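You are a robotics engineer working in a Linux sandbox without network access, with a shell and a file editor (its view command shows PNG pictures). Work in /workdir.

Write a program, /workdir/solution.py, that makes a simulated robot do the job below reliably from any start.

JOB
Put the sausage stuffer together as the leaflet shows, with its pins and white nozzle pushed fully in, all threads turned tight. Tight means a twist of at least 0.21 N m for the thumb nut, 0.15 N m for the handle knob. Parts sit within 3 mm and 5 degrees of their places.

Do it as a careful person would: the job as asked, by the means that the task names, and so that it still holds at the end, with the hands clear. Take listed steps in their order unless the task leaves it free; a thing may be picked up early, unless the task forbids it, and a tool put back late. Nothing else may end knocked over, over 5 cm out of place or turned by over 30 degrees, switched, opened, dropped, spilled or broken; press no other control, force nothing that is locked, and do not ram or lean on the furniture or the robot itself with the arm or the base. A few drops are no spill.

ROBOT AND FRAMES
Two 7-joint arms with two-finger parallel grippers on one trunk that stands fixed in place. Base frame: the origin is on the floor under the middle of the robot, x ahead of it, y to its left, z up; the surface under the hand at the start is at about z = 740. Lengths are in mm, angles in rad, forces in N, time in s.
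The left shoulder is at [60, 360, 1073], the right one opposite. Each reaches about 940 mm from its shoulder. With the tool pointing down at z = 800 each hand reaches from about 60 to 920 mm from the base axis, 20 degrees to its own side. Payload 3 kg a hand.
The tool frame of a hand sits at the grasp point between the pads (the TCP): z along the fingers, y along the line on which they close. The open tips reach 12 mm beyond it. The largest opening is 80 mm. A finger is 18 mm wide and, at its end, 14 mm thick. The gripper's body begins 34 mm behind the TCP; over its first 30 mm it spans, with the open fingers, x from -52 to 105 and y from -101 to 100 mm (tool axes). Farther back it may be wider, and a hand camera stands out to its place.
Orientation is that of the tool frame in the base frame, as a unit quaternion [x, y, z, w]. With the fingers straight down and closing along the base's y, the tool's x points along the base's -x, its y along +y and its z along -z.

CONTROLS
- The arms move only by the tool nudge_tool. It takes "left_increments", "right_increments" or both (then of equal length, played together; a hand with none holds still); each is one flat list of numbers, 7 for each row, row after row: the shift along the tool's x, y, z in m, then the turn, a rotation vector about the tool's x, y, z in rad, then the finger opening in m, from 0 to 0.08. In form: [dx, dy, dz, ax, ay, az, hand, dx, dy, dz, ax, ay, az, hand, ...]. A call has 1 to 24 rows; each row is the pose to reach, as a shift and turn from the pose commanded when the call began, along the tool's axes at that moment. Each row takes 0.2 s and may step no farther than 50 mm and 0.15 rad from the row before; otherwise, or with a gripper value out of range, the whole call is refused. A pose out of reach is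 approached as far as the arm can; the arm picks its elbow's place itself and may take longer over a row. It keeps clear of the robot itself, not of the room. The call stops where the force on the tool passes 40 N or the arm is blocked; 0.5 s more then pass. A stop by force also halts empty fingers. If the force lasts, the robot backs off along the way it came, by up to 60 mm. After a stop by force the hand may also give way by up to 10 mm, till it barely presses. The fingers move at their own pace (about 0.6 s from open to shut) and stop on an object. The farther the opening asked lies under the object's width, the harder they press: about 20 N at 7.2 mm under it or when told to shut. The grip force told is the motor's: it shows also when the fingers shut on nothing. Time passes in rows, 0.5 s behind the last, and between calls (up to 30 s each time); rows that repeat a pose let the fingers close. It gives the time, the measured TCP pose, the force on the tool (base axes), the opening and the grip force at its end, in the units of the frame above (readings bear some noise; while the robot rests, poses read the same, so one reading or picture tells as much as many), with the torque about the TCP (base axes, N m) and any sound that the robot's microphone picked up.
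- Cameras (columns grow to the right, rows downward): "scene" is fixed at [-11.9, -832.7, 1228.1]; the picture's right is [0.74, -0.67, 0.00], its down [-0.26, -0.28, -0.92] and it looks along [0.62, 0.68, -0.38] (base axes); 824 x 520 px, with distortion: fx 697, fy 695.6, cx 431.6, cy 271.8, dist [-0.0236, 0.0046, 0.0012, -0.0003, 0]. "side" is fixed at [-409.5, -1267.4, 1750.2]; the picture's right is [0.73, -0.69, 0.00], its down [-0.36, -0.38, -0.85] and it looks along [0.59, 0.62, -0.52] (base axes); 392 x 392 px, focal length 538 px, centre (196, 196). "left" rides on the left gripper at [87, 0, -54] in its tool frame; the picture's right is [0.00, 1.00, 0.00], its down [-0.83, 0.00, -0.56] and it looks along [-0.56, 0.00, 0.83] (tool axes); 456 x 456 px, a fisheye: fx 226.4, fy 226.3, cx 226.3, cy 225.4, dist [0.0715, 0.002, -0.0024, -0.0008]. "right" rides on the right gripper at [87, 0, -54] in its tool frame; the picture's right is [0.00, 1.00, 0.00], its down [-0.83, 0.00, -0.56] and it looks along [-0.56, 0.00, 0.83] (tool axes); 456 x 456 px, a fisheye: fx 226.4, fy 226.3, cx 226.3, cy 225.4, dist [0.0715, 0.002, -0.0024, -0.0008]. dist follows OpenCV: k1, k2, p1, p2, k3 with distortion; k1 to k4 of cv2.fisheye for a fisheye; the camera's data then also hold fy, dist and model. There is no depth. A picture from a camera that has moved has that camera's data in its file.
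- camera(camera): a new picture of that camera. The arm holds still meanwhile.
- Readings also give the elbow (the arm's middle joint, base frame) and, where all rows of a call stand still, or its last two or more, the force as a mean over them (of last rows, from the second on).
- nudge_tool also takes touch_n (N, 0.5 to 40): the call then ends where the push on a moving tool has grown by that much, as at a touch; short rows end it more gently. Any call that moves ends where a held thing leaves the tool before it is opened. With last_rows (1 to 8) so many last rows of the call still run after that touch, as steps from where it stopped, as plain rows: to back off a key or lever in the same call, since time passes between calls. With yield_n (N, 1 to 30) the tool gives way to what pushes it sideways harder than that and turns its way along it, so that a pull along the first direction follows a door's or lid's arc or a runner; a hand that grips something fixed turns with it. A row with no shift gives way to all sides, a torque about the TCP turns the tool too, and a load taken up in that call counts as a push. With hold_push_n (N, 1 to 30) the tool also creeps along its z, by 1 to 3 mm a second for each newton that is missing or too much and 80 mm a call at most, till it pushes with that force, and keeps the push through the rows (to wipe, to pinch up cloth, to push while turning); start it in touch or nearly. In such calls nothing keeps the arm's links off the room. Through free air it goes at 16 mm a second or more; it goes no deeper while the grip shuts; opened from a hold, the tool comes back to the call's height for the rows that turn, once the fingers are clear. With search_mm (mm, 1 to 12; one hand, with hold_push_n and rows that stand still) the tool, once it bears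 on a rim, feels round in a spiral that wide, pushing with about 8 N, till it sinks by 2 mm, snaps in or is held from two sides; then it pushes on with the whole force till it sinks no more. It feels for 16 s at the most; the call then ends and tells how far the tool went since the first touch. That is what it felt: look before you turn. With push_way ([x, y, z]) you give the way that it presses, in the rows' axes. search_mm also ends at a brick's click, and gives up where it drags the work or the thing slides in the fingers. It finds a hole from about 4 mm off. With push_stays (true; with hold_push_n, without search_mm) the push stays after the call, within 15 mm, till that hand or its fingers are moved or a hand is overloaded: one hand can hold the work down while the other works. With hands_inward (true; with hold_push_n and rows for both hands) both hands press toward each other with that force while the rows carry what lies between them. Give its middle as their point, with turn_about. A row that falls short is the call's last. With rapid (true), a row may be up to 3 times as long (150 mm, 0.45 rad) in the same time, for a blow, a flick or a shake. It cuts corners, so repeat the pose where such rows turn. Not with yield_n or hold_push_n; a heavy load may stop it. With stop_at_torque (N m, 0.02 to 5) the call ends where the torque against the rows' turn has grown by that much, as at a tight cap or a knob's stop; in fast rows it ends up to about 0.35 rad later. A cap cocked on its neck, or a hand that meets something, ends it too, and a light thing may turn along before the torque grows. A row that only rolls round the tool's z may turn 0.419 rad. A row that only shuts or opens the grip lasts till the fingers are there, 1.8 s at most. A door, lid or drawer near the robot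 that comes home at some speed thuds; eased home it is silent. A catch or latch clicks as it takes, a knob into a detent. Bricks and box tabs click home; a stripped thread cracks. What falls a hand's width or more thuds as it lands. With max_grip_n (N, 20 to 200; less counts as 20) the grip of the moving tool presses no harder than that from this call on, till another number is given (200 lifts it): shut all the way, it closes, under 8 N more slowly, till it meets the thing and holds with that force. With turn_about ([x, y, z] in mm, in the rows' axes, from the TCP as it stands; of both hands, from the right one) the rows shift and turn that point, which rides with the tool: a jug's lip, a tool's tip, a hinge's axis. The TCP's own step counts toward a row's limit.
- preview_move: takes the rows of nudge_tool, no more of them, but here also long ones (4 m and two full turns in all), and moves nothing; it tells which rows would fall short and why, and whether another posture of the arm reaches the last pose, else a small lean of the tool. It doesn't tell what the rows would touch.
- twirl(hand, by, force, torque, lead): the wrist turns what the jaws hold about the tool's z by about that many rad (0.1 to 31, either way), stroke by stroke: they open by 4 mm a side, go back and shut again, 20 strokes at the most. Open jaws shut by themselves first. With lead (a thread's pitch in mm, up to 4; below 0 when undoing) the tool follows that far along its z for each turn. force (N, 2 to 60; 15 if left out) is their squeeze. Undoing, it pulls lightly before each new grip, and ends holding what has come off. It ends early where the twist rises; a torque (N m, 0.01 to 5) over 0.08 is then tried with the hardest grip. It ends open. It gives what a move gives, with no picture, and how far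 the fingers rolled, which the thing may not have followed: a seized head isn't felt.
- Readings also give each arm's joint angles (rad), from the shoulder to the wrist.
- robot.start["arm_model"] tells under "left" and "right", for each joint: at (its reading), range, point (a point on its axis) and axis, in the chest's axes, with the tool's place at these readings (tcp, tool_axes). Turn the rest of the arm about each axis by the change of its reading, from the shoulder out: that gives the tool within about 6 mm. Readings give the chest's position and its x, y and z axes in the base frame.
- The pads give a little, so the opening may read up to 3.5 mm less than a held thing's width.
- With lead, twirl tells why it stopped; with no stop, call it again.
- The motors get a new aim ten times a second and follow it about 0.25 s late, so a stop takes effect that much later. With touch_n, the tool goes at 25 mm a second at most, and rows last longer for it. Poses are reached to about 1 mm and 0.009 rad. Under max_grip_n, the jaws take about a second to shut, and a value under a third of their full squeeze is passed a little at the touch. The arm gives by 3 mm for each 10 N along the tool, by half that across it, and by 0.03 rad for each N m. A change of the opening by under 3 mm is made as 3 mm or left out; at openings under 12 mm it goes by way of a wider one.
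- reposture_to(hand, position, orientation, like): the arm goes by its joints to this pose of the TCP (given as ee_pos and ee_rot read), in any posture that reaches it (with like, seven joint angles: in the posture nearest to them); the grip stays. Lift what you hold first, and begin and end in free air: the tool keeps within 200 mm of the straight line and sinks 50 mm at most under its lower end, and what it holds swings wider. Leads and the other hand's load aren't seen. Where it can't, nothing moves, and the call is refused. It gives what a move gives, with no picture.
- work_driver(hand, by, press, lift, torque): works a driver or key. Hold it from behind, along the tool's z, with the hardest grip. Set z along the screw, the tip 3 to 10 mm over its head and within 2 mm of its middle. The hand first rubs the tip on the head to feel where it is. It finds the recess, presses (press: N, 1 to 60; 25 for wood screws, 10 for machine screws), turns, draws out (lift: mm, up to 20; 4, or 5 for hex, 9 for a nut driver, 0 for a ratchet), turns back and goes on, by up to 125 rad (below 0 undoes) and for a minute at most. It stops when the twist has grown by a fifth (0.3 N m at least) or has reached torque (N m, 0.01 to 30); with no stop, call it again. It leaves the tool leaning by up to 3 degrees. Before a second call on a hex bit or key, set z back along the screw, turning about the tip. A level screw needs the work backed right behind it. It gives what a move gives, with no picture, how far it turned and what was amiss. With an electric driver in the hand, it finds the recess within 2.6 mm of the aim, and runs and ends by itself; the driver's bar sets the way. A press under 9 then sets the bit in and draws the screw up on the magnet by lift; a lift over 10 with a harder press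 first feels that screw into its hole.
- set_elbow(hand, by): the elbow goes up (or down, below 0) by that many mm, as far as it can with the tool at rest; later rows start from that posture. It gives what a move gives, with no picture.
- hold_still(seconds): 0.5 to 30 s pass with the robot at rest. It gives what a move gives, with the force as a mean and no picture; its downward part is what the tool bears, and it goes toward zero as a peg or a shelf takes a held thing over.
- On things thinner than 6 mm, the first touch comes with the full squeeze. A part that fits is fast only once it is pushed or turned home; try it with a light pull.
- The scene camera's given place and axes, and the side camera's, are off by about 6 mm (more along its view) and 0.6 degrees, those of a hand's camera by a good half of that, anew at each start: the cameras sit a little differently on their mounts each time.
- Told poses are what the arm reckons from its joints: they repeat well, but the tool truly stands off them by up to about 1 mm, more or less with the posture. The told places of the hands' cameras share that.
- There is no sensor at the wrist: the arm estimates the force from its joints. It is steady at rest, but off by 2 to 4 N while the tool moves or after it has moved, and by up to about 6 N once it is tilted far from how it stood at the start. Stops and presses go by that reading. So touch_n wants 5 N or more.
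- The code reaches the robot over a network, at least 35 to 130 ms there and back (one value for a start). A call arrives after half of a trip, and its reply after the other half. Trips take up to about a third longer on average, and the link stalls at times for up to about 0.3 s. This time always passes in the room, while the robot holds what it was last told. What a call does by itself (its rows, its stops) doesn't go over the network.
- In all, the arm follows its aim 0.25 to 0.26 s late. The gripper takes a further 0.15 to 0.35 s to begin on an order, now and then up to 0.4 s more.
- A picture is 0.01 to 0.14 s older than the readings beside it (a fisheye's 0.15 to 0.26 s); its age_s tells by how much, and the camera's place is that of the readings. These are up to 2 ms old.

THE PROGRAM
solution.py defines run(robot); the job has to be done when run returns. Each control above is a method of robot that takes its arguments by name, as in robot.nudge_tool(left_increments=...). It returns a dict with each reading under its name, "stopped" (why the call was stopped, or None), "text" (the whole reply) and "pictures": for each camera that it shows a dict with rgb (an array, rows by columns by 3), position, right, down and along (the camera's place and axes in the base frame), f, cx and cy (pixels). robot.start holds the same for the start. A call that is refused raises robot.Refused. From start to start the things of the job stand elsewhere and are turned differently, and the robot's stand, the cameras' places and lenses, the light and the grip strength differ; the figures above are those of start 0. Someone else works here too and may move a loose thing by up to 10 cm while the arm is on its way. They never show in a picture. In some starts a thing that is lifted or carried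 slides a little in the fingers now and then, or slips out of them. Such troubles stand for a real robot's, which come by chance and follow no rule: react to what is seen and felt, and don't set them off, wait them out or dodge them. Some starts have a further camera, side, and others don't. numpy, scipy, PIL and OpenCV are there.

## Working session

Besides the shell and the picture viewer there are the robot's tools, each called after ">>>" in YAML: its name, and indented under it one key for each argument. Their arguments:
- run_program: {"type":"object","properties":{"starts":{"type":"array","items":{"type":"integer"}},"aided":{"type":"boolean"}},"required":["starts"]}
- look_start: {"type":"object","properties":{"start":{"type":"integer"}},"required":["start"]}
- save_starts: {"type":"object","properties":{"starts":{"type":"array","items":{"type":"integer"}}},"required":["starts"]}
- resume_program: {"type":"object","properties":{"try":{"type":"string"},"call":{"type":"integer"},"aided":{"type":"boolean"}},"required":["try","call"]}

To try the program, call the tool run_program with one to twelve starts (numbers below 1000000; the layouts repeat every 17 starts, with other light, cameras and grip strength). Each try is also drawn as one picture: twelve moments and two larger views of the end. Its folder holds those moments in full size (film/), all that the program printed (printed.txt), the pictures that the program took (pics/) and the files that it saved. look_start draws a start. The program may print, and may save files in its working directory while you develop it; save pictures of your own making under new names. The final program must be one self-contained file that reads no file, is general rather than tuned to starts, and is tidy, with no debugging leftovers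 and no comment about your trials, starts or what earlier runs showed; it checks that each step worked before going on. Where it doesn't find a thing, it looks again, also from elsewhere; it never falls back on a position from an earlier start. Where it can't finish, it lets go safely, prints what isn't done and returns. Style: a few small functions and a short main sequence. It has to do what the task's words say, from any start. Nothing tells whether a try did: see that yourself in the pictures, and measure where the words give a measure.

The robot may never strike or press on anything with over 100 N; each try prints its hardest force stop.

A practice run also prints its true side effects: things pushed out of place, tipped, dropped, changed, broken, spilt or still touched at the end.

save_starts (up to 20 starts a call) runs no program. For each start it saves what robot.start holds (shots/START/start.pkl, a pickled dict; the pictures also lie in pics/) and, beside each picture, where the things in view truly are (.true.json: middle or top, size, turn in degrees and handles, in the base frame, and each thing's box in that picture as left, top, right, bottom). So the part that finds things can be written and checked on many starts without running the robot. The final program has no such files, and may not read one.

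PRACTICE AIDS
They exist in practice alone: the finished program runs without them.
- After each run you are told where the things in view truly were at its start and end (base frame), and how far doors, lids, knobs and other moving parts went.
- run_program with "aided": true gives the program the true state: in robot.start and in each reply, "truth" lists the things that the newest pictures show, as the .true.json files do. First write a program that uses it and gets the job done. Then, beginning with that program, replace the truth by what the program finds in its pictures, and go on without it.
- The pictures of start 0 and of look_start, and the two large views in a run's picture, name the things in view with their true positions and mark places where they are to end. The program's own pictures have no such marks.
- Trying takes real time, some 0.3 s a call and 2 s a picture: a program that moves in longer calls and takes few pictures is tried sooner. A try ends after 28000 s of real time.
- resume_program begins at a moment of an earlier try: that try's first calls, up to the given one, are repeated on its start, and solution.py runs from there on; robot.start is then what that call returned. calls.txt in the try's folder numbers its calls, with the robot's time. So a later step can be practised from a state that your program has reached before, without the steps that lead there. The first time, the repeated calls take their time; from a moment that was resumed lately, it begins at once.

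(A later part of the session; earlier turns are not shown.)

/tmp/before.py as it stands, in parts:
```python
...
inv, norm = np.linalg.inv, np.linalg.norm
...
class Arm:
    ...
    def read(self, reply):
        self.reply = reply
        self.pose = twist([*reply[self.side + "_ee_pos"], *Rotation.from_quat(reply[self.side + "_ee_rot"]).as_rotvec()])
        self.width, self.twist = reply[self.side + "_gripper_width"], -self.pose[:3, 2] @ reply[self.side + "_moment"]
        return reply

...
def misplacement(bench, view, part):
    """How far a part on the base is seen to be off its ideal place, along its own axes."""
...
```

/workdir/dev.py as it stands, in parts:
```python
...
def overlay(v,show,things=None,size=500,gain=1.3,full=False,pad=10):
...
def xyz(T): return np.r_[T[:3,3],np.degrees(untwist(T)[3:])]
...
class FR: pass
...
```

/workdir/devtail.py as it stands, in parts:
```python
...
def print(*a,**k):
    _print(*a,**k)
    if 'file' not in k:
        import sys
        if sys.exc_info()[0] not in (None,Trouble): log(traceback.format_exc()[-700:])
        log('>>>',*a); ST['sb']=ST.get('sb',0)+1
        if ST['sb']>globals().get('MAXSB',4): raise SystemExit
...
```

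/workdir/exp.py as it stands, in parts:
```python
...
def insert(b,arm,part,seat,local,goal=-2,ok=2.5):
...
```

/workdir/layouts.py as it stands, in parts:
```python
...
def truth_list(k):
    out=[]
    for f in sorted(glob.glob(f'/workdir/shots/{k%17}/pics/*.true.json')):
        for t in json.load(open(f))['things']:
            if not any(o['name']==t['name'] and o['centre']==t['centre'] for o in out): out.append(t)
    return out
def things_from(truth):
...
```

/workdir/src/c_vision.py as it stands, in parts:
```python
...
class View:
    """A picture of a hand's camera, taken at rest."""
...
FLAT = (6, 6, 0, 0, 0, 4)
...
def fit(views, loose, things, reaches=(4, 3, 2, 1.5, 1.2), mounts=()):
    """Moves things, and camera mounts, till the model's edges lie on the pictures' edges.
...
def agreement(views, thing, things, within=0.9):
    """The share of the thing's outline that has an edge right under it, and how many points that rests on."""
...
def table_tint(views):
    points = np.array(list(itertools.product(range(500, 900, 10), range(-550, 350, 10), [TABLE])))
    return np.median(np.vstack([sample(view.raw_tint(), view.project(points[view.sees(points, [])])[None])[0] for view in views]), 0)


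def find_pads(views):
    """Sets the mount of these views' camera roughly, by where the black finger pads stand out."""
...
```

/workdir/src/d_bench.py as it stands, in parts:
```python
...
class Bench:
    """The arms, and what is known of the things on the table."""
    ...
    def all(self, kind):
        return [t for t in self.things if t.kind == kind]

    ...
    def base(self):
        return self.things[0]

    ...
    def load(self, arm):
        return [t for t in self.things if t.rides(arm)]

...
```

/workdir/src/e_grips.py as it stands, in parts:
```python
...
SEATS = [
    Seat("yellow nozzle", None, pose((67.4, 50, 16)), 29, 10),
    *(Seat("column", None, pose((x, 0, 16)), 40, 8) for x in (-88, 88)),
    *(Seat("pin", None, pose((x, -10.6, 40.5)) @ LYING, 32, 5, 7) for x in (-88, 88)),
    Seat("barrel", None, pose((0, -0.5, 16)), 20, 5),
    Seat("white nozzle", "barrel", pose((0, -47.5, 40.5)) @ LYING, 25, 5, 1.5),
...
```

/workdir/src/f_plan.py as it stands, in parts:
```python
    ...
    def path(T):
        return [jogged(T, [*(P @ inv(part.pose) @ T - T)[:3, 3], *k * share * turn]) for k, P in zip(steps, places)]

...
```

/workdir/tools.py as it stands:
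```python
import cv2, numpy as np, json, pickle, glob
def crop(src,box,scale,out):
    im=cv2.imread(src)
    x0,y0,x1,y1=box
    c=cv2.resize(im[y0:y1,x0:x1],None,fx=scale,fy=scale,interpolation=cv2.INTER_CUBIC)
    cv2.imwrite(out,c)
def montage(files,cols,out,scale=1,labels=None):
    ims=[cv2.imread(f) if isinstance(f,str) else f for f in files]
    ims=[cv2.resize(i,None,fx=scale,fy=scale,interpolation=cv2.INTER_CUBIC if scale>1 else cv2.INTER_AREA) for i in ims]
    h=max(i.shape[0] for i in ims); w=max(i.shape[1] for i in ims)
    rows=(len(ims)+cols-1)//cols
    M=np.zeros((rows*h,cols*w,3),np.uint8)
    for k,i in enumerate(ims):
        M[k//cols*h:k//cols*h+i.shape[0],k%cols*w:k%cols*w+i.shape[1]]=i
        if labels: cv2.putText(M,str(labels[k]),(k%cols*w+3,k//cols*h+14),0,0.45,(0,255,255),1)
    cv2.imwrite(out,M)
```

```bash
cd /workdir && cat >> dev.py <<'EOF'
def clean_run(run):
    """Bench from the truth of the layout and the first tour of a clean run; returns bench, view(n,width), list of picture numbers"""
    d=glob.glob(f'/workdir/runs/{run}')[0]; k=int(d.split('start')[-1]); r=FR(); r.start=pickle.load(open('/workdir/shots/0/start.pkl','rb')); b=Bench(r)
    K={a.side:inv(View(a,r.start['pictures'][a.side]).told)@a.pose for a in b.arms}
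    F={int(f.split('/')[-1].split('_')[0]):f for f in glob.glob(d+'/pics/*.png') if '/000_' not in f}
    def view(n,width=80):
        f=F[n]; pic=json.load(open(f[:-3]+'json')); pic['rgb']=cv2.imread(f)[...,::-1]; a=b.arms['left' in f.split('/')[-1]]; a.width=width
        a.pose=View(a,pic).told@K[a.side]; return View(a,pic)
    N=sorted(F); V=[view(n) for n in N[:8]]
    for a,vs in zip(b.arms,(V[:4],V[4:])):
        a.wood=table_tint(vs); find_pads(vs); fit(vs,{},[],(4,2.5,1.5),[a])
    T=things_from(truth_list(k)); T.sort(key=lambda t:t.kind!='base'); b.things=T
    fit(V,{t:FLAT for t in T if t.on is None and t.kind!='leaflet'},T,(4,2.5,2,1.5,1.2),b.arms)
    b.tour=V; b.files=F
    return b,view,N
EOF
cat > v/a1.py <<'EOF'
import sys; sys.path.insert(0,'/workdir')
exec(open('/workdir/dev.py').read())
b,view,N=clean_run('073_start93')
print(N)
print([a.mount for a in b.arms])
for n in N[-75:]:
    v=view(n); print(n,v.arm.side,xyz(inv(b.base.pose)@v.tool))
EOF
export OMP_NUM_THREADS=1; python v/a1.py; sed -n 1,140p src/f_plan.py | grep -n "push_hold" ; grep -n "def push_hold" -A22 src/f_plan.py; grep -n "SEATS" -B8 -A22 src/e_grips.py | head -80
```

```text
[7, 11, 14, 18, 23, 27, 30, 34, 41, 45, 55, 59, 62, 72, 77, 81, 90, 93, 97, 103, 114, 120, 124, 132, 143, 147, 155, 158, 161, 170, 173, 177, 186, 194, 197, 205, 208, 211, 220, 223, 234, 244, 249, 252, 260, 263, 266, 274, 278, 288, 299, 309, 314, 317, 325, 329, 332, 340, 343, 347, 355, 358, 361, 370, 373, 376, 385, 388, 391, 401, 405, 408, 417, 420, 423, 426, 432, 440, 443, 450, 461, 464, 471, 475, 478, 481, 493, 496, 499, 508, 511, 514, 523, 527, 573, 576, 579, 588, 591, 594, 603, 606, 650, 653, 656, 664, 667, 670, 673, 681, 684, 687, 695, 698, 701, 704, 713, 716, 772, 782, 789, 795, 806, 816, 826, 836, 846, 856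, 869, 872, 875, 878, 882, 885, 888, 891, 896, 903, 909, 919, 930, 940, 950, 960, 970, 982, 985, 988, 991, 995, 998, 1002, 1005, 1011, 1018, 1024, 1034, 1044, 1054, 1064, 1075, 1085, 1097, 1100, 1103, 1106, 1110, 1113, 1116, 1119, 1124, 1131, 1138, 1148, 1158, 1168, 1178, 1188, 1198, 1210, 1213, 1216, 1219, 1224, 1227, 1230, 1233, 1238, 1245, 1251, 1261, 1271, 1281, 1291, 1301, 1312, 1324, 1327, 1330, 1333, 1337, 1340, 1343, 1346, 1352, 1359, 1365, 1375, 1385, 1396, 1406, 1416, 1426, 1438, 1441, 1444, 1447, 1451, 1454, 1457, 1460, 1465, 1472, 1479, 1489, 1499, 1509, 1519, 1529, 1539, 1551, 1554, 1557, 1560, 1564, 1567, 1570, 1573, 1579, 1586, 1592, 1602, 1612, 1622, 1632, 1642, 1652, 1664, 1667, 1670, 1673, 1678, 1681, 1684, 1687, 1692, 1696, 1700, 1704, 1711, 1717, 1727]
[array([-0.03, -1.88, -1.34, -0.  ,  0.01,  0.  ]), array([ 3.56, -0.4 ,  5.03,  0.  , -0.  ,  0.01])]
1238 right [-78.77 -82.78  78.15 -96.92 125.73  21.22]
1245 right [  88.75  -85.93   77.93 -154.29   64.34   34.44]
1251 right [  -1.06 -116.91   83.82  121.56 -124.96  -27.53]
1261 right [   0.5  -117.41   83.92  121.73 -124.53  -27.24]
1271 right [   1.19 -117.42   84.84  122.01 -124.62  -27.02]
1281 right [   0.06 -119.64   83.46  122.36 -124.74  -27.03]
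1291 right [  -0.16 -118.14   84.67  121.68 -125.11  -27.02]
1301 right [   0.   -117.84   83.86  122.09 -125.15  -27.01]
1312 right [  -0.55 -117.86   84.48  121.98 -124.63  -27.27]
1324 right [ 326.77 -272.65  335.76  119.16 -124.64   10.44]
1327 right [  17.2  -260.56  334.19  119.15 -124.65   10.41]
1330 right [  26.57  -20.06  334.07  119.15 -124.64   10.42]
1333 right [ 316.45  -51.76  335.42  119.31 -124.44   10.63]
1337 left [-480.82 -237.16  333.62  118.93 -124.52   10.66]
1340 left [-222.39 -247.29  335.37  119.25 -124.64   10.4 ]
1343 left [-231.56  -46.05  336.35  119.29 -124.63   10.47]
1346 left [-471.18    2.74  334.97  119.27 -124.67   10.47]
1352 right [-78.63 -81.2   77.75 -96.78 125.77  21.24]
1359 right [  88.75  -84.53   78.52 -154.     64.49   34.46]
1365 right [   0.66 -117.49   84.91  122.82 -123.68  -27.02]
1375 right [  -0.76 -117.89   84.35  121.64 -124.9   -27.34]
1385 right [   0.1  -117.32   83.82  122.12 -124.26  -27.21]
1396 right [   0.33 -116.81   83.91  122.2  -124.99  -26.96]
1406 right [   0.65 -117.82   84.24  121.51 -124.94  -27.19]
1416 right [   0.61 -117.15   83.66  121.9  -124.77  -27.04]
1426 right [   1.11 -117.16   83.83  121.96 -124.71  -27.1 ]
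1438 right [ 327.07 -273.58  334.63  119.41 -124.52   10.84]
1441 right [  17.08 -260.13  335.83  119.37 -124.59   10.35]
1444 right [  26.73  -20.52  334.43  119.34 -124.61   10.33]
1447 right [ 316.53  -51.54  334.25  119.43 -124.35   10.43]
1451 left [-480.86 -237.15  334.62  119.56 -124.55   10.22]
1454 left [-222.51 -249.08  335.23  118.84 -124.59   10.44]
1457 left [-229.87  -45.91  334.66  119.05 -124.89   10.5 ]
1460 left [-471.71    1.72  334.83  119.46 -124.55   10.62]
1465 right [-79.71 -82.91  77.44 -96.88 125.69  21.39]
1472 right [  89.27  -85.02   77.83 -153.98   64.55   33.73]
1479 right [   1.32 -118.51   83.94  122.88 -123.79  -27.15]
1489 right [   0.59 -118.07   82.99  121.87 -124.77  -26.99]
1499 right [  -0.42 -117.95   83.93  122.13 -124.22  -26.84]
1509 right [  -0.21 -117.74   84.25  121.93 -124.7   -27.04]
1519 right [   0.97 -118.54   84.02  122.21 -124.6   -27.67]
1529 right [   0.86 -118.02   83.2   122.36 -124.42  -27.54]
1539 right [   1.69 -118.22   84.07  121.91 -124.6   -27.43]
1551 right [ 326.62 -272.27  335.25  119.2  -124.8    10.35]
1554 right [  17.55 -260.43  335.45  119.2  -124.8    10.37]
1557 right [  26.18  -20.44  333.65  119.07 -124.39   10.42]
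1560 right [ 315.8   -50.75  335.4   119.46 -124.5    10.74]
1564 left [-480.79 -237.27  334.87  119.51 -124.36   10.37]
1567 left [-222.5  -248.04  335.31  119.02 -124.79   10.4 ]
1570 left [-230.41  -46.15  334.69  119.03 -124.79   10.47]
1573 left [-471.17    1.45  335.16  119.42 -124.34   10.42]
1579 right [-78.8  -83.1   77.91 -96.99 125.92  21.28]
1586 right [  88.91  -85.4    79.11 -154.13   64.03   34.29]
1592 right [  -0.97 -117.02   84.33  121.9  -124.57  -26.61]
1602 right [   1.08 -117.69   83.68  121.61 -124.91  -27.29]
1612 right [   0.44 -118.06   83.5   122.14 -124.06  -27.08]
1622 right [   0.77 -118.89   84.45  122.22 -124.63  -27.18]
1632 right [  -0.26 -118.29   83.97  121.7  -125.03  -26.95]
1642 right [   1.   -117.34   84.32  121.76 -125.08  -27.13]
1652 right [   1.27 -118.71   83.98  121.65 -124.76  -27.13]
1664 right [ 326.79 -273.12  334.39  118.99 -124.93   10.56]
1667 right [  18.43 -260.56  334.5   119.17 -124.29   10.86]
1670 right [  25.96  -21.07  336.26  119.49 -124.46   10.26]
1673 right [ 316.21  -52.47  336.49  119.42 -124.55   10.96]
1678 left [-481.73 -237.61  335.27  119.11 -124.61   10.36]
1681 left [-222.55 -246.14  334.51  119.14 -124.62   10.36]
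1684 left [-231.55  -46.11  334.47  119.7  -124.17   10.52]
1687 left [-469.44    2.96  334.25  119.03 -124.79   10.54]
1692 right [ -50.64 -168.07  122.16  -62.16  148.62   10.85]
1696 right [  64.71 -152.91  123.18 -166.73   44.4    28.91]
1700 right [-10.3  -43.7  273.47 115.82 137.38  -0.34]
1704 right [-78.58 -82.58  77.51 -97.04 125.58  21.56]
1711 right [  88.79  -85.08   78.47 -154.16   64.36   33.96]
1717 right [   0.64 -118.57   84.14  122.52 -123.62  -26.79]
1727 right [   0.04 -117.72   83.69  122.1  -124.75  -26.93]
71:def push_hold(bench, seat):
115:    return any(seat_holds(bench, seat)) and (seat.kind != "pin" or push_hold(bench, seat)) and (not seat.torque or strokes(bench, seat))
71:def push_hold(bench, seat):
72-    place = bench.base.pose @ seat.place
73-    found = holds(bench, bench.seated(seat) or Thing(seat.kind, place), place, itertools.product(bench.arms, PUSH_GRIPS[seat.kind]))
74-    return cheapest(hold._replace(cost=hold.cost + hold.grip.cost) for hold in found)
75-
76-
77-def poke(bench, seat):
78-    """The easiest way for the closed fingers to meet the head of a pin, when the barrel leaves no room to grip it."""
79-    place = bench.base.pose @ seat.place
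80-    way = -place[:3, 2]
81-
82-    def option(arm, yaw, tilt):
83-        T = tool_pose((0, 0, 0), heading(way) + yaw, tilt)
84-        tips = apply(T, list(itertools.product((-9, 9), (-12, 12), [12])))
85-        T = shifted(T, apply(place, 30 * UP) - tips[tips @ way > (tips @ way).max() - 1].mean(0))
86-        poses = [shifted(T, -25 * way + 30 * UP), shifted(T, -25 * way), shifted(T, 3 * way)]
87-        return Hold(discomfort(bench, arm, poses, 0, [bench.seated(seat)]), arm, None, place, T)
88-
89-    return cheapest(option(arm, yaw + 90 - 90 * np.sign(tilt), tilt)
90-                    for arm in bench.arms for yaw in range(-75, 76, 15) for tilt in (25, 35, 45, -45, -55, -65))
91-
92-
93-def strokes(bench, seat):
81-                      (1, 0.85, 0.7)),
82-}
83-# Grips for pushing a part home that is already in its hole.
84-PUSH_GRIPS = {"pin": grips((0, -29, 4), [90], (33, 28), 18, LYING), "white nozzle": GRIPS["white nozzle"]}
85-
86-# A part goes onto its host against its own z, over the stroke. Within the slack of home, it has passed all that can
87-# stop it. Some are let go short of home, to be pushed or screwed on.
88-Seat = collections.namedtuple("Seat", "kind host place stroke slack short torque", defaults=(0, 0))
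89:SEATS = [
90-    Seat("yellow nozzle", None, pose((67.4, 50, 16)), 29, 10),
91-    *(Seat("column", None, pose((x, 0, 16)), 40, 8) for x in (-88, 88)),
92-    *(Seat("pin", None, pose((x, -10.6, 40.5)) @ LYING, 32, 5, 7) for x in (-88, 88)),
93-    Seat("barrel", None, pose((0, -0.5, 16)), 20, 5),
94-    Seat("white nozzle", "barrel", pose((0, -47.5, 40.5)) @ LYING, 25, 5, 1.5),
95-    Seat("plunger", "barrel", pose((0, 0, 20)), 111, 6),
96-    Seat("cover", "plunger", pose((0, 0, 123)), 117, 5),
97-    Seat("bar", "plunger", pose((0, 0, 166)), 74, 5),
98-    *(Seat("nut", "column", pose((x, 0, 178)), 14, 3.5, 7, 0.21) for x in (-88, 88)),
99-    Seat("handle", "plunger", pose((0, 0, 210)), 30, 5),
100-    Seat("knob", "plunger", pose((0, 0, 226)), 14, 3.5, 7, 0.15),
101-]
102-PITCH = 1.25
```

```bash
cd /workdir && cat >> dev.py <<'EOF'
def assembled(b,upto=99):
    used=[]
    for seat in SEATS[:upto]:
        t=next(t for t in b.things if t.kind==seat.kind and t not in used); used.append(t)
        t.on=b.base; t.place=seat.place.copy(); t.ideal=seat.place.copy(); t.done=True
    return used
EOF
cat > v/a2.py <<'EOF'
import sys; sys.path.insert(0,'/workdir')
exec(open('/workdir/dev.py').read())
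ims=[]
for run in ('073_start93','073_start89'):
    b,view,N=clean_run(run); assembled(b); noz=b.all('white nozzle')[0]; seat=SEATS[6]
    C=[n for n in N if n>500 and (lambda T: abs(T[0,3])<6 and abs(T[2,3]-80)<12 and T[1,3]<-100)(inv(b.base.pose)@view(n).tool)]
    print(run,C[:9],len(C))
    for n in C[:7]+C[-3:]:
        v=view(n,44); noz.place=noz.ideal.copy()
        try: off=misplacement(b,v,noz)
        except Trouble as e: off=e
        print(n,off,xyz(inv(b.base.pose)@v.tool)[:3],agreement([v],noz,b.things),agreement([v],b.base,b.things))
    ims+=[overlay(v,[noz,b.base,b.all('barrel')[0]],b.things,full=True,size=800)]
montage(ims,2,'v/o.png')
EOF
export OMP_NUM_THREADS=1; python v/a2.py; sed -n 60,82p src/e_grips.py; tail -5 runs/073_start93/printed.txt
```

```text
073_start93 [795, 806, 816, 826, 836, 846, 856, 909, 919] 58
795 [-0.92 -0.66  1.15] [  -0.88 -116.11   83.42] (np.float64(0.3773771838530342), 425) (np.float64(0.581839177539399), 440)
806 [ 0.1  -0.22  1.39] [   0.94 -117.9    82.16] (np.float64(0.3440922224822917), 425) (np.float64(0.5976564426109255), 428)
816 [ 0.33 -0.18  1.37] [   1.06 -117.67   82.94] (np.float64(0.35906142267456825), 425) (np.float64(0.5823447115934651), 429)
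826 [ 0.08 -0.07  1.75] [   1.09 -117.47   83.14] (np.float64(0.3358598414747086), 425) (np.float64(0.5684817234760847), 430)
836 [0.28 0.16 1.93] [   1.84 -117.82   83.29] (np.float64(0.3985472031662527), 426) (np.float64(0.5976890109116207), 428)
846 [ 0.33 -0.01  1.84] [   0.8  -117.35   82.45] (np.float64(0.36105461649380705), 425) (np.float64(0.5904374436089815), 427)
856 [ 0.3  -0.78  1.  ] [   0.75 -117.85   83.17] (np.float64(0.38997601843149726), 425) (np.float64(0.5987925816830265), 429)
1652 [-0.05 -0.71  1.52] [   1.56 -118.5    82.85] (np.float64(0.525059327474933), 425) (np.float64(0.5756664673322938), 433)
1717 [ 0.05 -1.    1.06] [   0.72 -118.32   83.38] (np.float64(0.4961109108360959), 427) (np.float64(0.6169054484435792), 432)
1727 [-0.04 -1.05  1.6 ] [   0.05 -117.79   82.99] (np.float64(0.5316871910815546), 425) (np.float64(0.5632967245242951), 432)
    + grips((0, 0, 7.5), [0, 180], (0, 15), 59, LYING, 8) + fallen_grips("pin", 1, 14, 18) + fallen_grips("pin", 1, 2, 18, (0,)),
    "column": fallen_grips("column", 1, 75, 20, (0, 20, -20)) + fallen_grips("column", 2, 75, 14, (0, 20, -20)),
    "yellow nozzle": fallen_grips("yellow nozzle", 1, 50, 19.5, (0, 20, -20)),
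    "white nozzle": grips((0, -50, 2.5), [-90], (0,), 21, LYING),
    "cover": grips((0, 0, 26), [0], (0, -25), 30),
    "bar": grips((0, 0, 14), [0], (0,), 32),
    "nut": head_grips(30),
    "knob": head_grips(26.5),
    "handle": grips((0, 0, 16), [0], (-25, 25), 26),
}
# Grips for sliding a long part over the table.
SLIDE_GRIPS = {"bar": low_grips((45, 70, 92), 32, (0, 5, -5, 8, -8)), "handle": low_grips((0, 30), 26, (0, 7, -7, 12, -12))}
# For a heavy part that has fallen over: grips for sliding it, grips for standing it up, and the share of its turn that
# the hand then makes; by the rest it swings in the fingers.
Toppled = collections.namedtuple("Toppled", "sliding raising shares")
TOPPLED = {
    "plunger": Toppled(*(fallen_grips("plunger", 1, along, 14, (0, -20), [-90]) + fallen_grips("plunger", 1, along, 14, (0, 20), [90])
                         for along in (90, 180)), (0.3, 0)),
    "barrel": Toppled([g for rest, side in ((2, 1), (3, -1)) for tilt, yaw in ((22, 90), (-22, -90))
                       for g in fallen_grips("barrel", rest, 24.5, 29, [tilt], [side * yaw + 90], (58 * side, -25))],
                      [g for rest in (2, 3) for side in (-1, 1) for g in fallen_grips("barrel", rest, 109, 3, off=(41.5 * side, 0))],
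                      (1, 0.85, 0.7)),
}
Setback: the white nozzle does not go home
Setback: the white nozzle does not go home
Setback: the white nozzle does not go home
Setback: the white nozzle does not go home
The stuffer is put together.Traceback (most recent call last):
  File "/workdir/v/a2.py", line 5, in <module>
    b,view,N=clean_run(run); assembled(b); noz=b.all('white nozzle')[0]; seat=SEATS[6]
                             ~~~~~~~~~^^^
  File "<string>", line 90, in assembled
StopIteration
```

View /workdir/v/o.png

```text
The path /workdir/v/o.png does not exist. Please provide a valid path.
```

```bash
cd /workdir && cat > v/a3.py <<'EOF'
import sys; sys.path.insert(0,'/workdir')
exec(open('/workdir/dev.py').read())
b,view,N=clean_run('073_start97'); bar=b.all('barrel')[0]
print(xyz(bar.pose), xyz(things_from(truth_list(97))[0].pose), [ (t.kind,xyz(t.pose)) for t in things_from(truth_list(97)) if t.kind in('barrel','base')])
for n in N[8:75]:
    v=view(n); print(n,v.arm.side,xyz(inv(b.base.pose)@v.tool),xyz(inv(bar.pose)@v.tool)[:3])
EOF
export OMP_NUM_THREADS=1; python v/a3.py; grep -n '"barrel"' src/e_grips.py src/f_plan.py; sed -n 1,58p src/e_grips.py
```

```text
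[ 694.15 -438.82  740.      0.      0.    109.29] [ 705. -156.  740.    0.    0.  -90.] [('base', array([ 705., -156.,  740.,    0.,    0.,  -90.])), ('barrel', array([ 694.29, -436.72,  740.  ,    0.  ,    0.  ,  109.  ]))]
40 right [ 22.46   0.95 176.11 173.58 -46.39   0.29] [240.65 -96.09 176.11]
53 right [ 343.84 -181.51  332.64  122.31 -121.55   10.86] [ -1.61 183.   332.64]
57 right [  33.14 -182.14  331.42  122.24 -121.83   10.96] [291.55  80.12 331.42]
61 right [  32.59   57.56  333.13  122.26 -121.85   11.  ] [ 212.24 -146.09  333.13]
64 right [ 322.45   37.1   332.07  122.5  -122.13   10.66] [-54.26 -30.26 332.07]
69 left [-466.83 -185.66  334.55  122.32 -122.25   11.04] [764.15 -83.09 334.55]
73 left [-206.52 -186.07  333.46  122.32 -121.99   10.87] [518.85   3.99 333.46]
76 left [-224.84   17.    334.22  121.99 -121.73   10.92] [ 468.49 -193.58  334.22]
80 left [-466.94   54.74  335.03  122.3  -122.08   10.83] [ 684.2  -309.8   335.03]
87 right [  30.09 -167.88  163.4  -173.63   46.67   -0.09] [289.68  65.65 163.4 ]
90 right [  30.25 -171.53   62.55 -173.98   45.99   -0.5 ] [290.74  69.14  62.55]
100 right [-406.77 -260.34   62.43 -178.33  -23.99   -0.48] [732.4    7.34  62.43]
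108 right [-186.19   17.65  253.21 -179.26   12.63   -0.12] [ 431.82 -181.32  253.21]
112 right [-188.64   18.54  154.88 -166.43   11.5    60.42] [ 433.84 -182.98  154.88]
120 right [ 92.84  52.8  188.1  165.88 -69.88  -0.11] [ 157.01 -121.54  188.1 ]
123 right [  90.37   53.91  133.53 -144.62   61.54   50.8 ] [ 158.97 -123.4   133.53]
126 right [  89.64   55.01  126.71 -144.74   61.07   51.28] [ 159.29 -124.68  126.71]
135 right [  90.15   54.41  139.   -144.37   61.62   51.13] [ 159.02 -123.95  139.  ]
141 left [-293.55    4.67  299.92   11.17 -179.61    0.14] [ 537.38 -204.84  299.92]
144 left [-291.58    4.05  202.13   -9.91  164.59    1.09] [ 535.73 -203.6   202.13]
153 left [-74.95 -13.61 271.69   1.76 179.86  -0.1 ] [ 337.35 -114.8   271.69]
156 left [-62.18   2.75 212.39   1.15 165.71  -0.08] [ 319.85 -125.96  212.39]
159 left [-62.19   2.83 205.72   1.85 165.69  -0.14] [ 319.84 -126.05  205.72]
168 left [-63.19   2.74 202.75   1.88 165.9    0.16] [ 320.81 -126.3   202.75]
174 right [-221.98   -9.35  299.12  134.54 -119.53    0.06] [ 474.56 -167.78  299.12]
177 right [-239.86   14.1   199.7  -127.3   111.52   16.35] [ 483.61 -195.85  199.7 ]
186 right [ 113.38    1.48  271.87  125.56 -128.81    0.45] [154.74 -66.3  271.87]
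189 right [ 113.07    2.95  211.48 -118.78  120.18   15.86] [154.55 -67.79 211.48]
192 right [ 113.      3.07  205.   -118.46  119.79   16.01] [154.57 -67.92 205.  ]
201 right [ 112.64    2.76  204.63 -118.33  120.47   15.74] [155.01 -67.75 204.63]
204 right [-144.09 -262.35  164.05 -146.38  104.46   -0.12] [485.38  96.71 164.05]
207 right [-144.81 -260.82   65.59 -131.92   97.28   27.92] [485.55  95.03  65.59]
215 right [ -63.27  -74.85  167.92 -126.1   127.98   -0.06] [346.73 -53.16 167.92]
218 right [ -65.22  -73.58   46.96 -112.78  115.65   23.42] [348.14 -55.01  46.96]
222 right [ -63.56  -65.56   47.92 -112.82  114.45   23.79] [343.91 -62.02  47.92]
230 right [ -64.31  -68.34   48.01 -112.73  115.14   23.88] [345.55 -59.65  48.01]
233 right [ -64.61  -41.46   83.51 -107.23  109.35   31.81] [336.87 -85.1   83.51]
244 right [ -65.04  -41.25   84.11 -107.32  109.48   31.54] [337.21 -85.43  84.11]
255 right [ -65.4   -40.86   83.93 -107.3   109.34   31.8 ] [337.41 -85.93  83.93]
265 right [ -64.28  -40.05   83.86 -107.32  109.16   31.59] [336.09 -86.31  83.86]
270 right [  94.58 -240.98  164.56 -104.58  146.45   -0.16] [253.22 156.06 164.56]
273 right [  94.63 -241.37   64.3    91.85 -128.91   20.15] [253.3  156.44  64.3 ]
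280 right [-142.02 -169.26   65.13  164.2   -44.13   36.14] [452.43   9.63  65.13]
288 right [-136.01 -174.34  163.43 -173.78   46.49   -0.77] [448.45  16.42 163.43]
291 right [-135.94 -173.28   65.24 -164.76   43.38   35.4 ] [448.03  15.44  65.24]
299 right [ 110.89  -77.01  137.55 -126.17  128.28   -0.03] [183.23   6.88 137.55]
302 right [ 110.26  -76.58   46.93 -113.07  115.1    23.74] [183.68   6.26  46.93]
305 right [ 110.29  -68.67   46.97 -113.34  114.23   23.97] [181.02  -1.18  46.97]
311 right [ 110.03  -66.53   46.62 -113.17  115.01   23.3 ] [180.55  -3.29  46.62]
324 right [ 110.72  -66.43   48.58 -112.96  114.86   23.76] [179.87  -3.16  48.58]
335 right [-137.39 -174.03   64.95 -164.42   44.34   35.06] [449.65  15.66  64.95]
343 right [-174.38 -200.98   63.03  -89.44  135.67   15.76] [493.5   28.76  63.03]
346 right [-112.85 -167.86   62.69 -175.4    12.61   30.51] [424.45  18.02  62.69]
349 right [-160.09 -118.61   62.29  108.61  122.95  -19.47] [452.6  -44.15  62.29]
357 right [ 343.13 -181.46  332.13  122.74 -121.85   11.03] [ -0.97 182.71 332.13]
360 right [  33.25 -181.97  333.61  122.2  -121.67   10.57] [291.4   79.98 333.61]
363 right [  33.     56.25  332.68  122.12 -121.82   11.42] [ 212.29 -144.71  332.68]
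366 right [ 321.6    38.49  331.53  122.4  -121.73   10.67] [-53.92 -31.85 331.53]
370 left [-466.57 -185.79  335.    122.23 -122.01   10.71] [763.95 -82.88 335.  ]
374 left [-207.69 -184.59  334.29  122.21 -121.85   11.22] [519.45   2.21 334.29]
377 left [-224.91   16.14  335.28  122.1  -121.64   10.65] [ 468.83 -192.79  335.28]
380 left [-467.54   54.08  335.3   122.34 -121.99   10.47] [ 684.97 -309.38  335.3 ]
384 left [-153.37 -119.88   64.67  123.36  109.72  -21.69] [446.69 -40.71  64.67]
388 left [-203.53 -170.05   64.28  -12.04  159.45    1.86] [510.69 -10.12  64.28]
391 left [-139.58 -206.44   63.39 -139.73   91.79   24.24] [462.51  45.5   63.39]
396 right [-136.39 -177.28  161.38 -174.78   42.84   -0.68] [449.79  19.06 161.38]
400 right [-139.43 -172.99   65.43 -164.53   43.93   34.65] [451.23  14.01  65.43]
src/e_grips.py:47:    "barrel": [g for a in (0, 15, 30) for side in (-1, 1)
src/e_grips.py:78:    "barrel": Toppled([g for rest, side in ((2, 1), (3, -1)) for tilt, yaw in ((22, 90), (-22, -90))
src/e_grips.py:79:                       for g in fallen_grips("barrel", rest, 24.5, 29, [tilt], [side * yaw + 90], (58 * side, -25))],
src/e_grips.py:80:                      [g for rest in (2, 3) for side in (-1, 1) for g in fallen_grips("barrel", rest, 109, 3, off=(41.5 * side, 0))],
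src/e_grips.py:93:    Seat("barrel", None, pose((0, -0.5, 16)), 20, 5),
src/e_grips.py:94:    Seat("white nozzle", "barrel", pose((0, -47.5, 40.5)) @ LYING, 25, 5, 1.5),
src/e_grips.py:95:    Seat("plunger", "barrel", pose((0, 0, 20)), 111, 6),


# ---------------------------------------------------------------- how parts are held and where they go

class Grip:
    """The tool's pose in the part's frame, the part's width there, and how little this grip is liked."""

    def __init__(self, tool, width, cost=0.0, spare=24):
        self.tool, self.width, self.cost, self.opening = tool, width, cost, min(max(width + spare, 30), 80)


def grips(at, yaws, tilts, width, frame=np.eye(4), cost=0):
    """Grips at a point of a part that stands, or that lies as in frame; the first tilt is the best."""
    return [Grip(inv(frame) @ tool_pose(at, yaw, tilt), width, cost + abs(tilt - tilts[0]) / 8) for yaw in yaws for tilt in tilts]


def fallen_grips(kind, rest, along, width, tilts=(-50,), yaws=(-90,), off=(0, 0)):
    """Grips on a part that lies in an unusual rest, at a point along its axis or so far aside of and above that.
    From a flat grip, tipping the hand over turns the part by a quarter."""
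    T = rests(kind)[rest]
    _, y, z = apply(T, UP * along)
    return grips((off[0], y, max(z + off[1], TABLE + 15.5)), yaws, tilts, width, T, 6)


def head_grips(width):
    """Grips from all sides on a nut or the knob, by which it is turned over step by step."""
    return [Grip(tool_pose((0, 0, 15 if abs(tilt) < 100 else 7.5), 0, tilt) @ pose(-4 * UP), width, 3)
            for tilt in (-25, 25, 40, -50, 70, -70, 90, -90, 130, 155, 180)]


def low_grips(places, width, leans):
    """Grips along a flat part with the fingertips just over the table. The hand may lean sideways to reach farther."""
    found = []
    for x, yaw, tilt, lean in itertools.product(places, (0, 180), (0, 20, -20), leans):
        T = tool_pose((x, 0, 0), yaw, tilt) @ pose((0, 0.35 * lean, 0), roll=lean)
        lowest = apply(T, hand_model(width + 16).cloud)[:, 2].min()
        found.append(Grip(shifted(T, UP * (1.2 - lowest)), width, abs(lean) + abs(tilt) / 8, 16))
    return found


GRIPS = {
    "yellow nozzle": grips((0, 0, 86), [0], (0, -20, 20), 14.5) + grips((0, 0, 75), [0], (40, -40), 16, cost=4)
    + fallen_grips("yellow nozzle", 1, 75, 16),
    "column": grips((0, 0, 145), [0], (0, 15, -15), 14) + grips((0, 0, 145), [90], (0, 15, -15), 20)
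    + fallen_grips("column", 1, 143, 20) + fallen_grips("column", 2, 143, 14),
    "pin": grips((0, -26, 8.5), [90], (24, 29), 18, LYING),
    "barrel": [g for a in (0, 15, 30) for side in (-1, 1)
               for g in grips(apply(pose(yaw=a * side), (0, -41.5, 88)), [a * side + 90 - 90 * side], (0, 15, -15), 3)],
    "white nozzle": grips((0, -60, 2.5), [90], (0, 10), 20.5, LYING) + grips((0, -46, 3.5), [90], (22,), 21.5, LYING, 2),
    "plunger": grips((0, 0, 188), [0], (0, -20), 14),
    "cover": grips((0, 0, 28), [0], (-50, -46, -54), 30),
    "bar": grips((38, 0, 13.5), [0], (0,), 32),
    "nut": grips((0, 0, 15), [0], (0,), 30),
    "handle": grips((0, 0, 14), [0], (0,), 26),
    "knob": grips((0, 0, 18), [0], (0,), 26.5),
}
# Grips that serve only to move a part on the table or to turn it over.
SPARE_GRIPS = {
```

```bash
cd /workdir && cat > v/a3.py <<'EOF'
import sys; sys.path.insert(0,'/workdir')
exec(open('/workdir/dev.py').read())
b,view,N=clean_run('073_start97'); bar=b.all('barrel')[0]
print(xyz(bar.pose))
C=[n for n in N[8:] if norm((inv(bar.pose)@view(n).tool)[:2,3])<60 and view(n).tool[2,3]<1060][:2]; i=N.index(C[0]); C=N[i:i+9]
ims=[]
for n in C:
    v=view(n); print(n,v.arm.side,xyz(inv(b.base.pose)@v.tool),xyz(inv(bar.pose)@v.tool))
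    ims.append(overlay(v,[bar] if n in C[:2] else [b.base],b.things,full=True,size=560))
montage(ims,3,'v/o.png',labels=C)
EOF
export OMP_NUM_THREADS=1; python v/a3.py
```

```text
[ 694.15 -438.82  740.      0.      0.    109.29]
471 right [268.06  32.81 236.13 -30.8  177.21  -0.37] [  -1.55  -44.32  236.13 -179.74   -0.42    0.14]
474 right [274.69  35.66 135.83 -17.38 178.81   0.01] [  -8.74  -44.8   135.83 -179.47   13.11    0.54]
484 right [  23.75  -39.64  193.87 -179.79    1.26   -0.03] [ 252.95  -57.38  193.87  -31.64 -177.14    0.32]
487 right [  22.04  -39.44  132.07 -179.93    3.63   -0.44] [ 254.49  -58.14  132.07  -33.93 -176.48   -0.02]
490 right [  22.85  -39.1   125.07 -179.9     3.63   -0.45] [ 253.62  -58.19  125.07  -33.93 -176.47    0.02]
496 right [  22.53  -39.64  114.41 -179.84    4.93   -0.83] [ 254.1   -57.79  114.41  -35.15 -175.99   -0.  ]
509 right [ 21.61 -39.24 115.72 179.76  -7.95   3.25] [ 254.84  -58.47  115.72  -37.79 -173.91   -0.59]
521 right [  23.36  -38.63  109.2  -179.32    1.48   -3.89] [ 252.98  -58.46  109.2   -31.42 -174.64    0.32]
534 right [  23.86  -39.19  107.89 -177.8     0.73  -14.51] [ 252.7   -57.77  107.89  -29.51 -167.96    0.01]
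```

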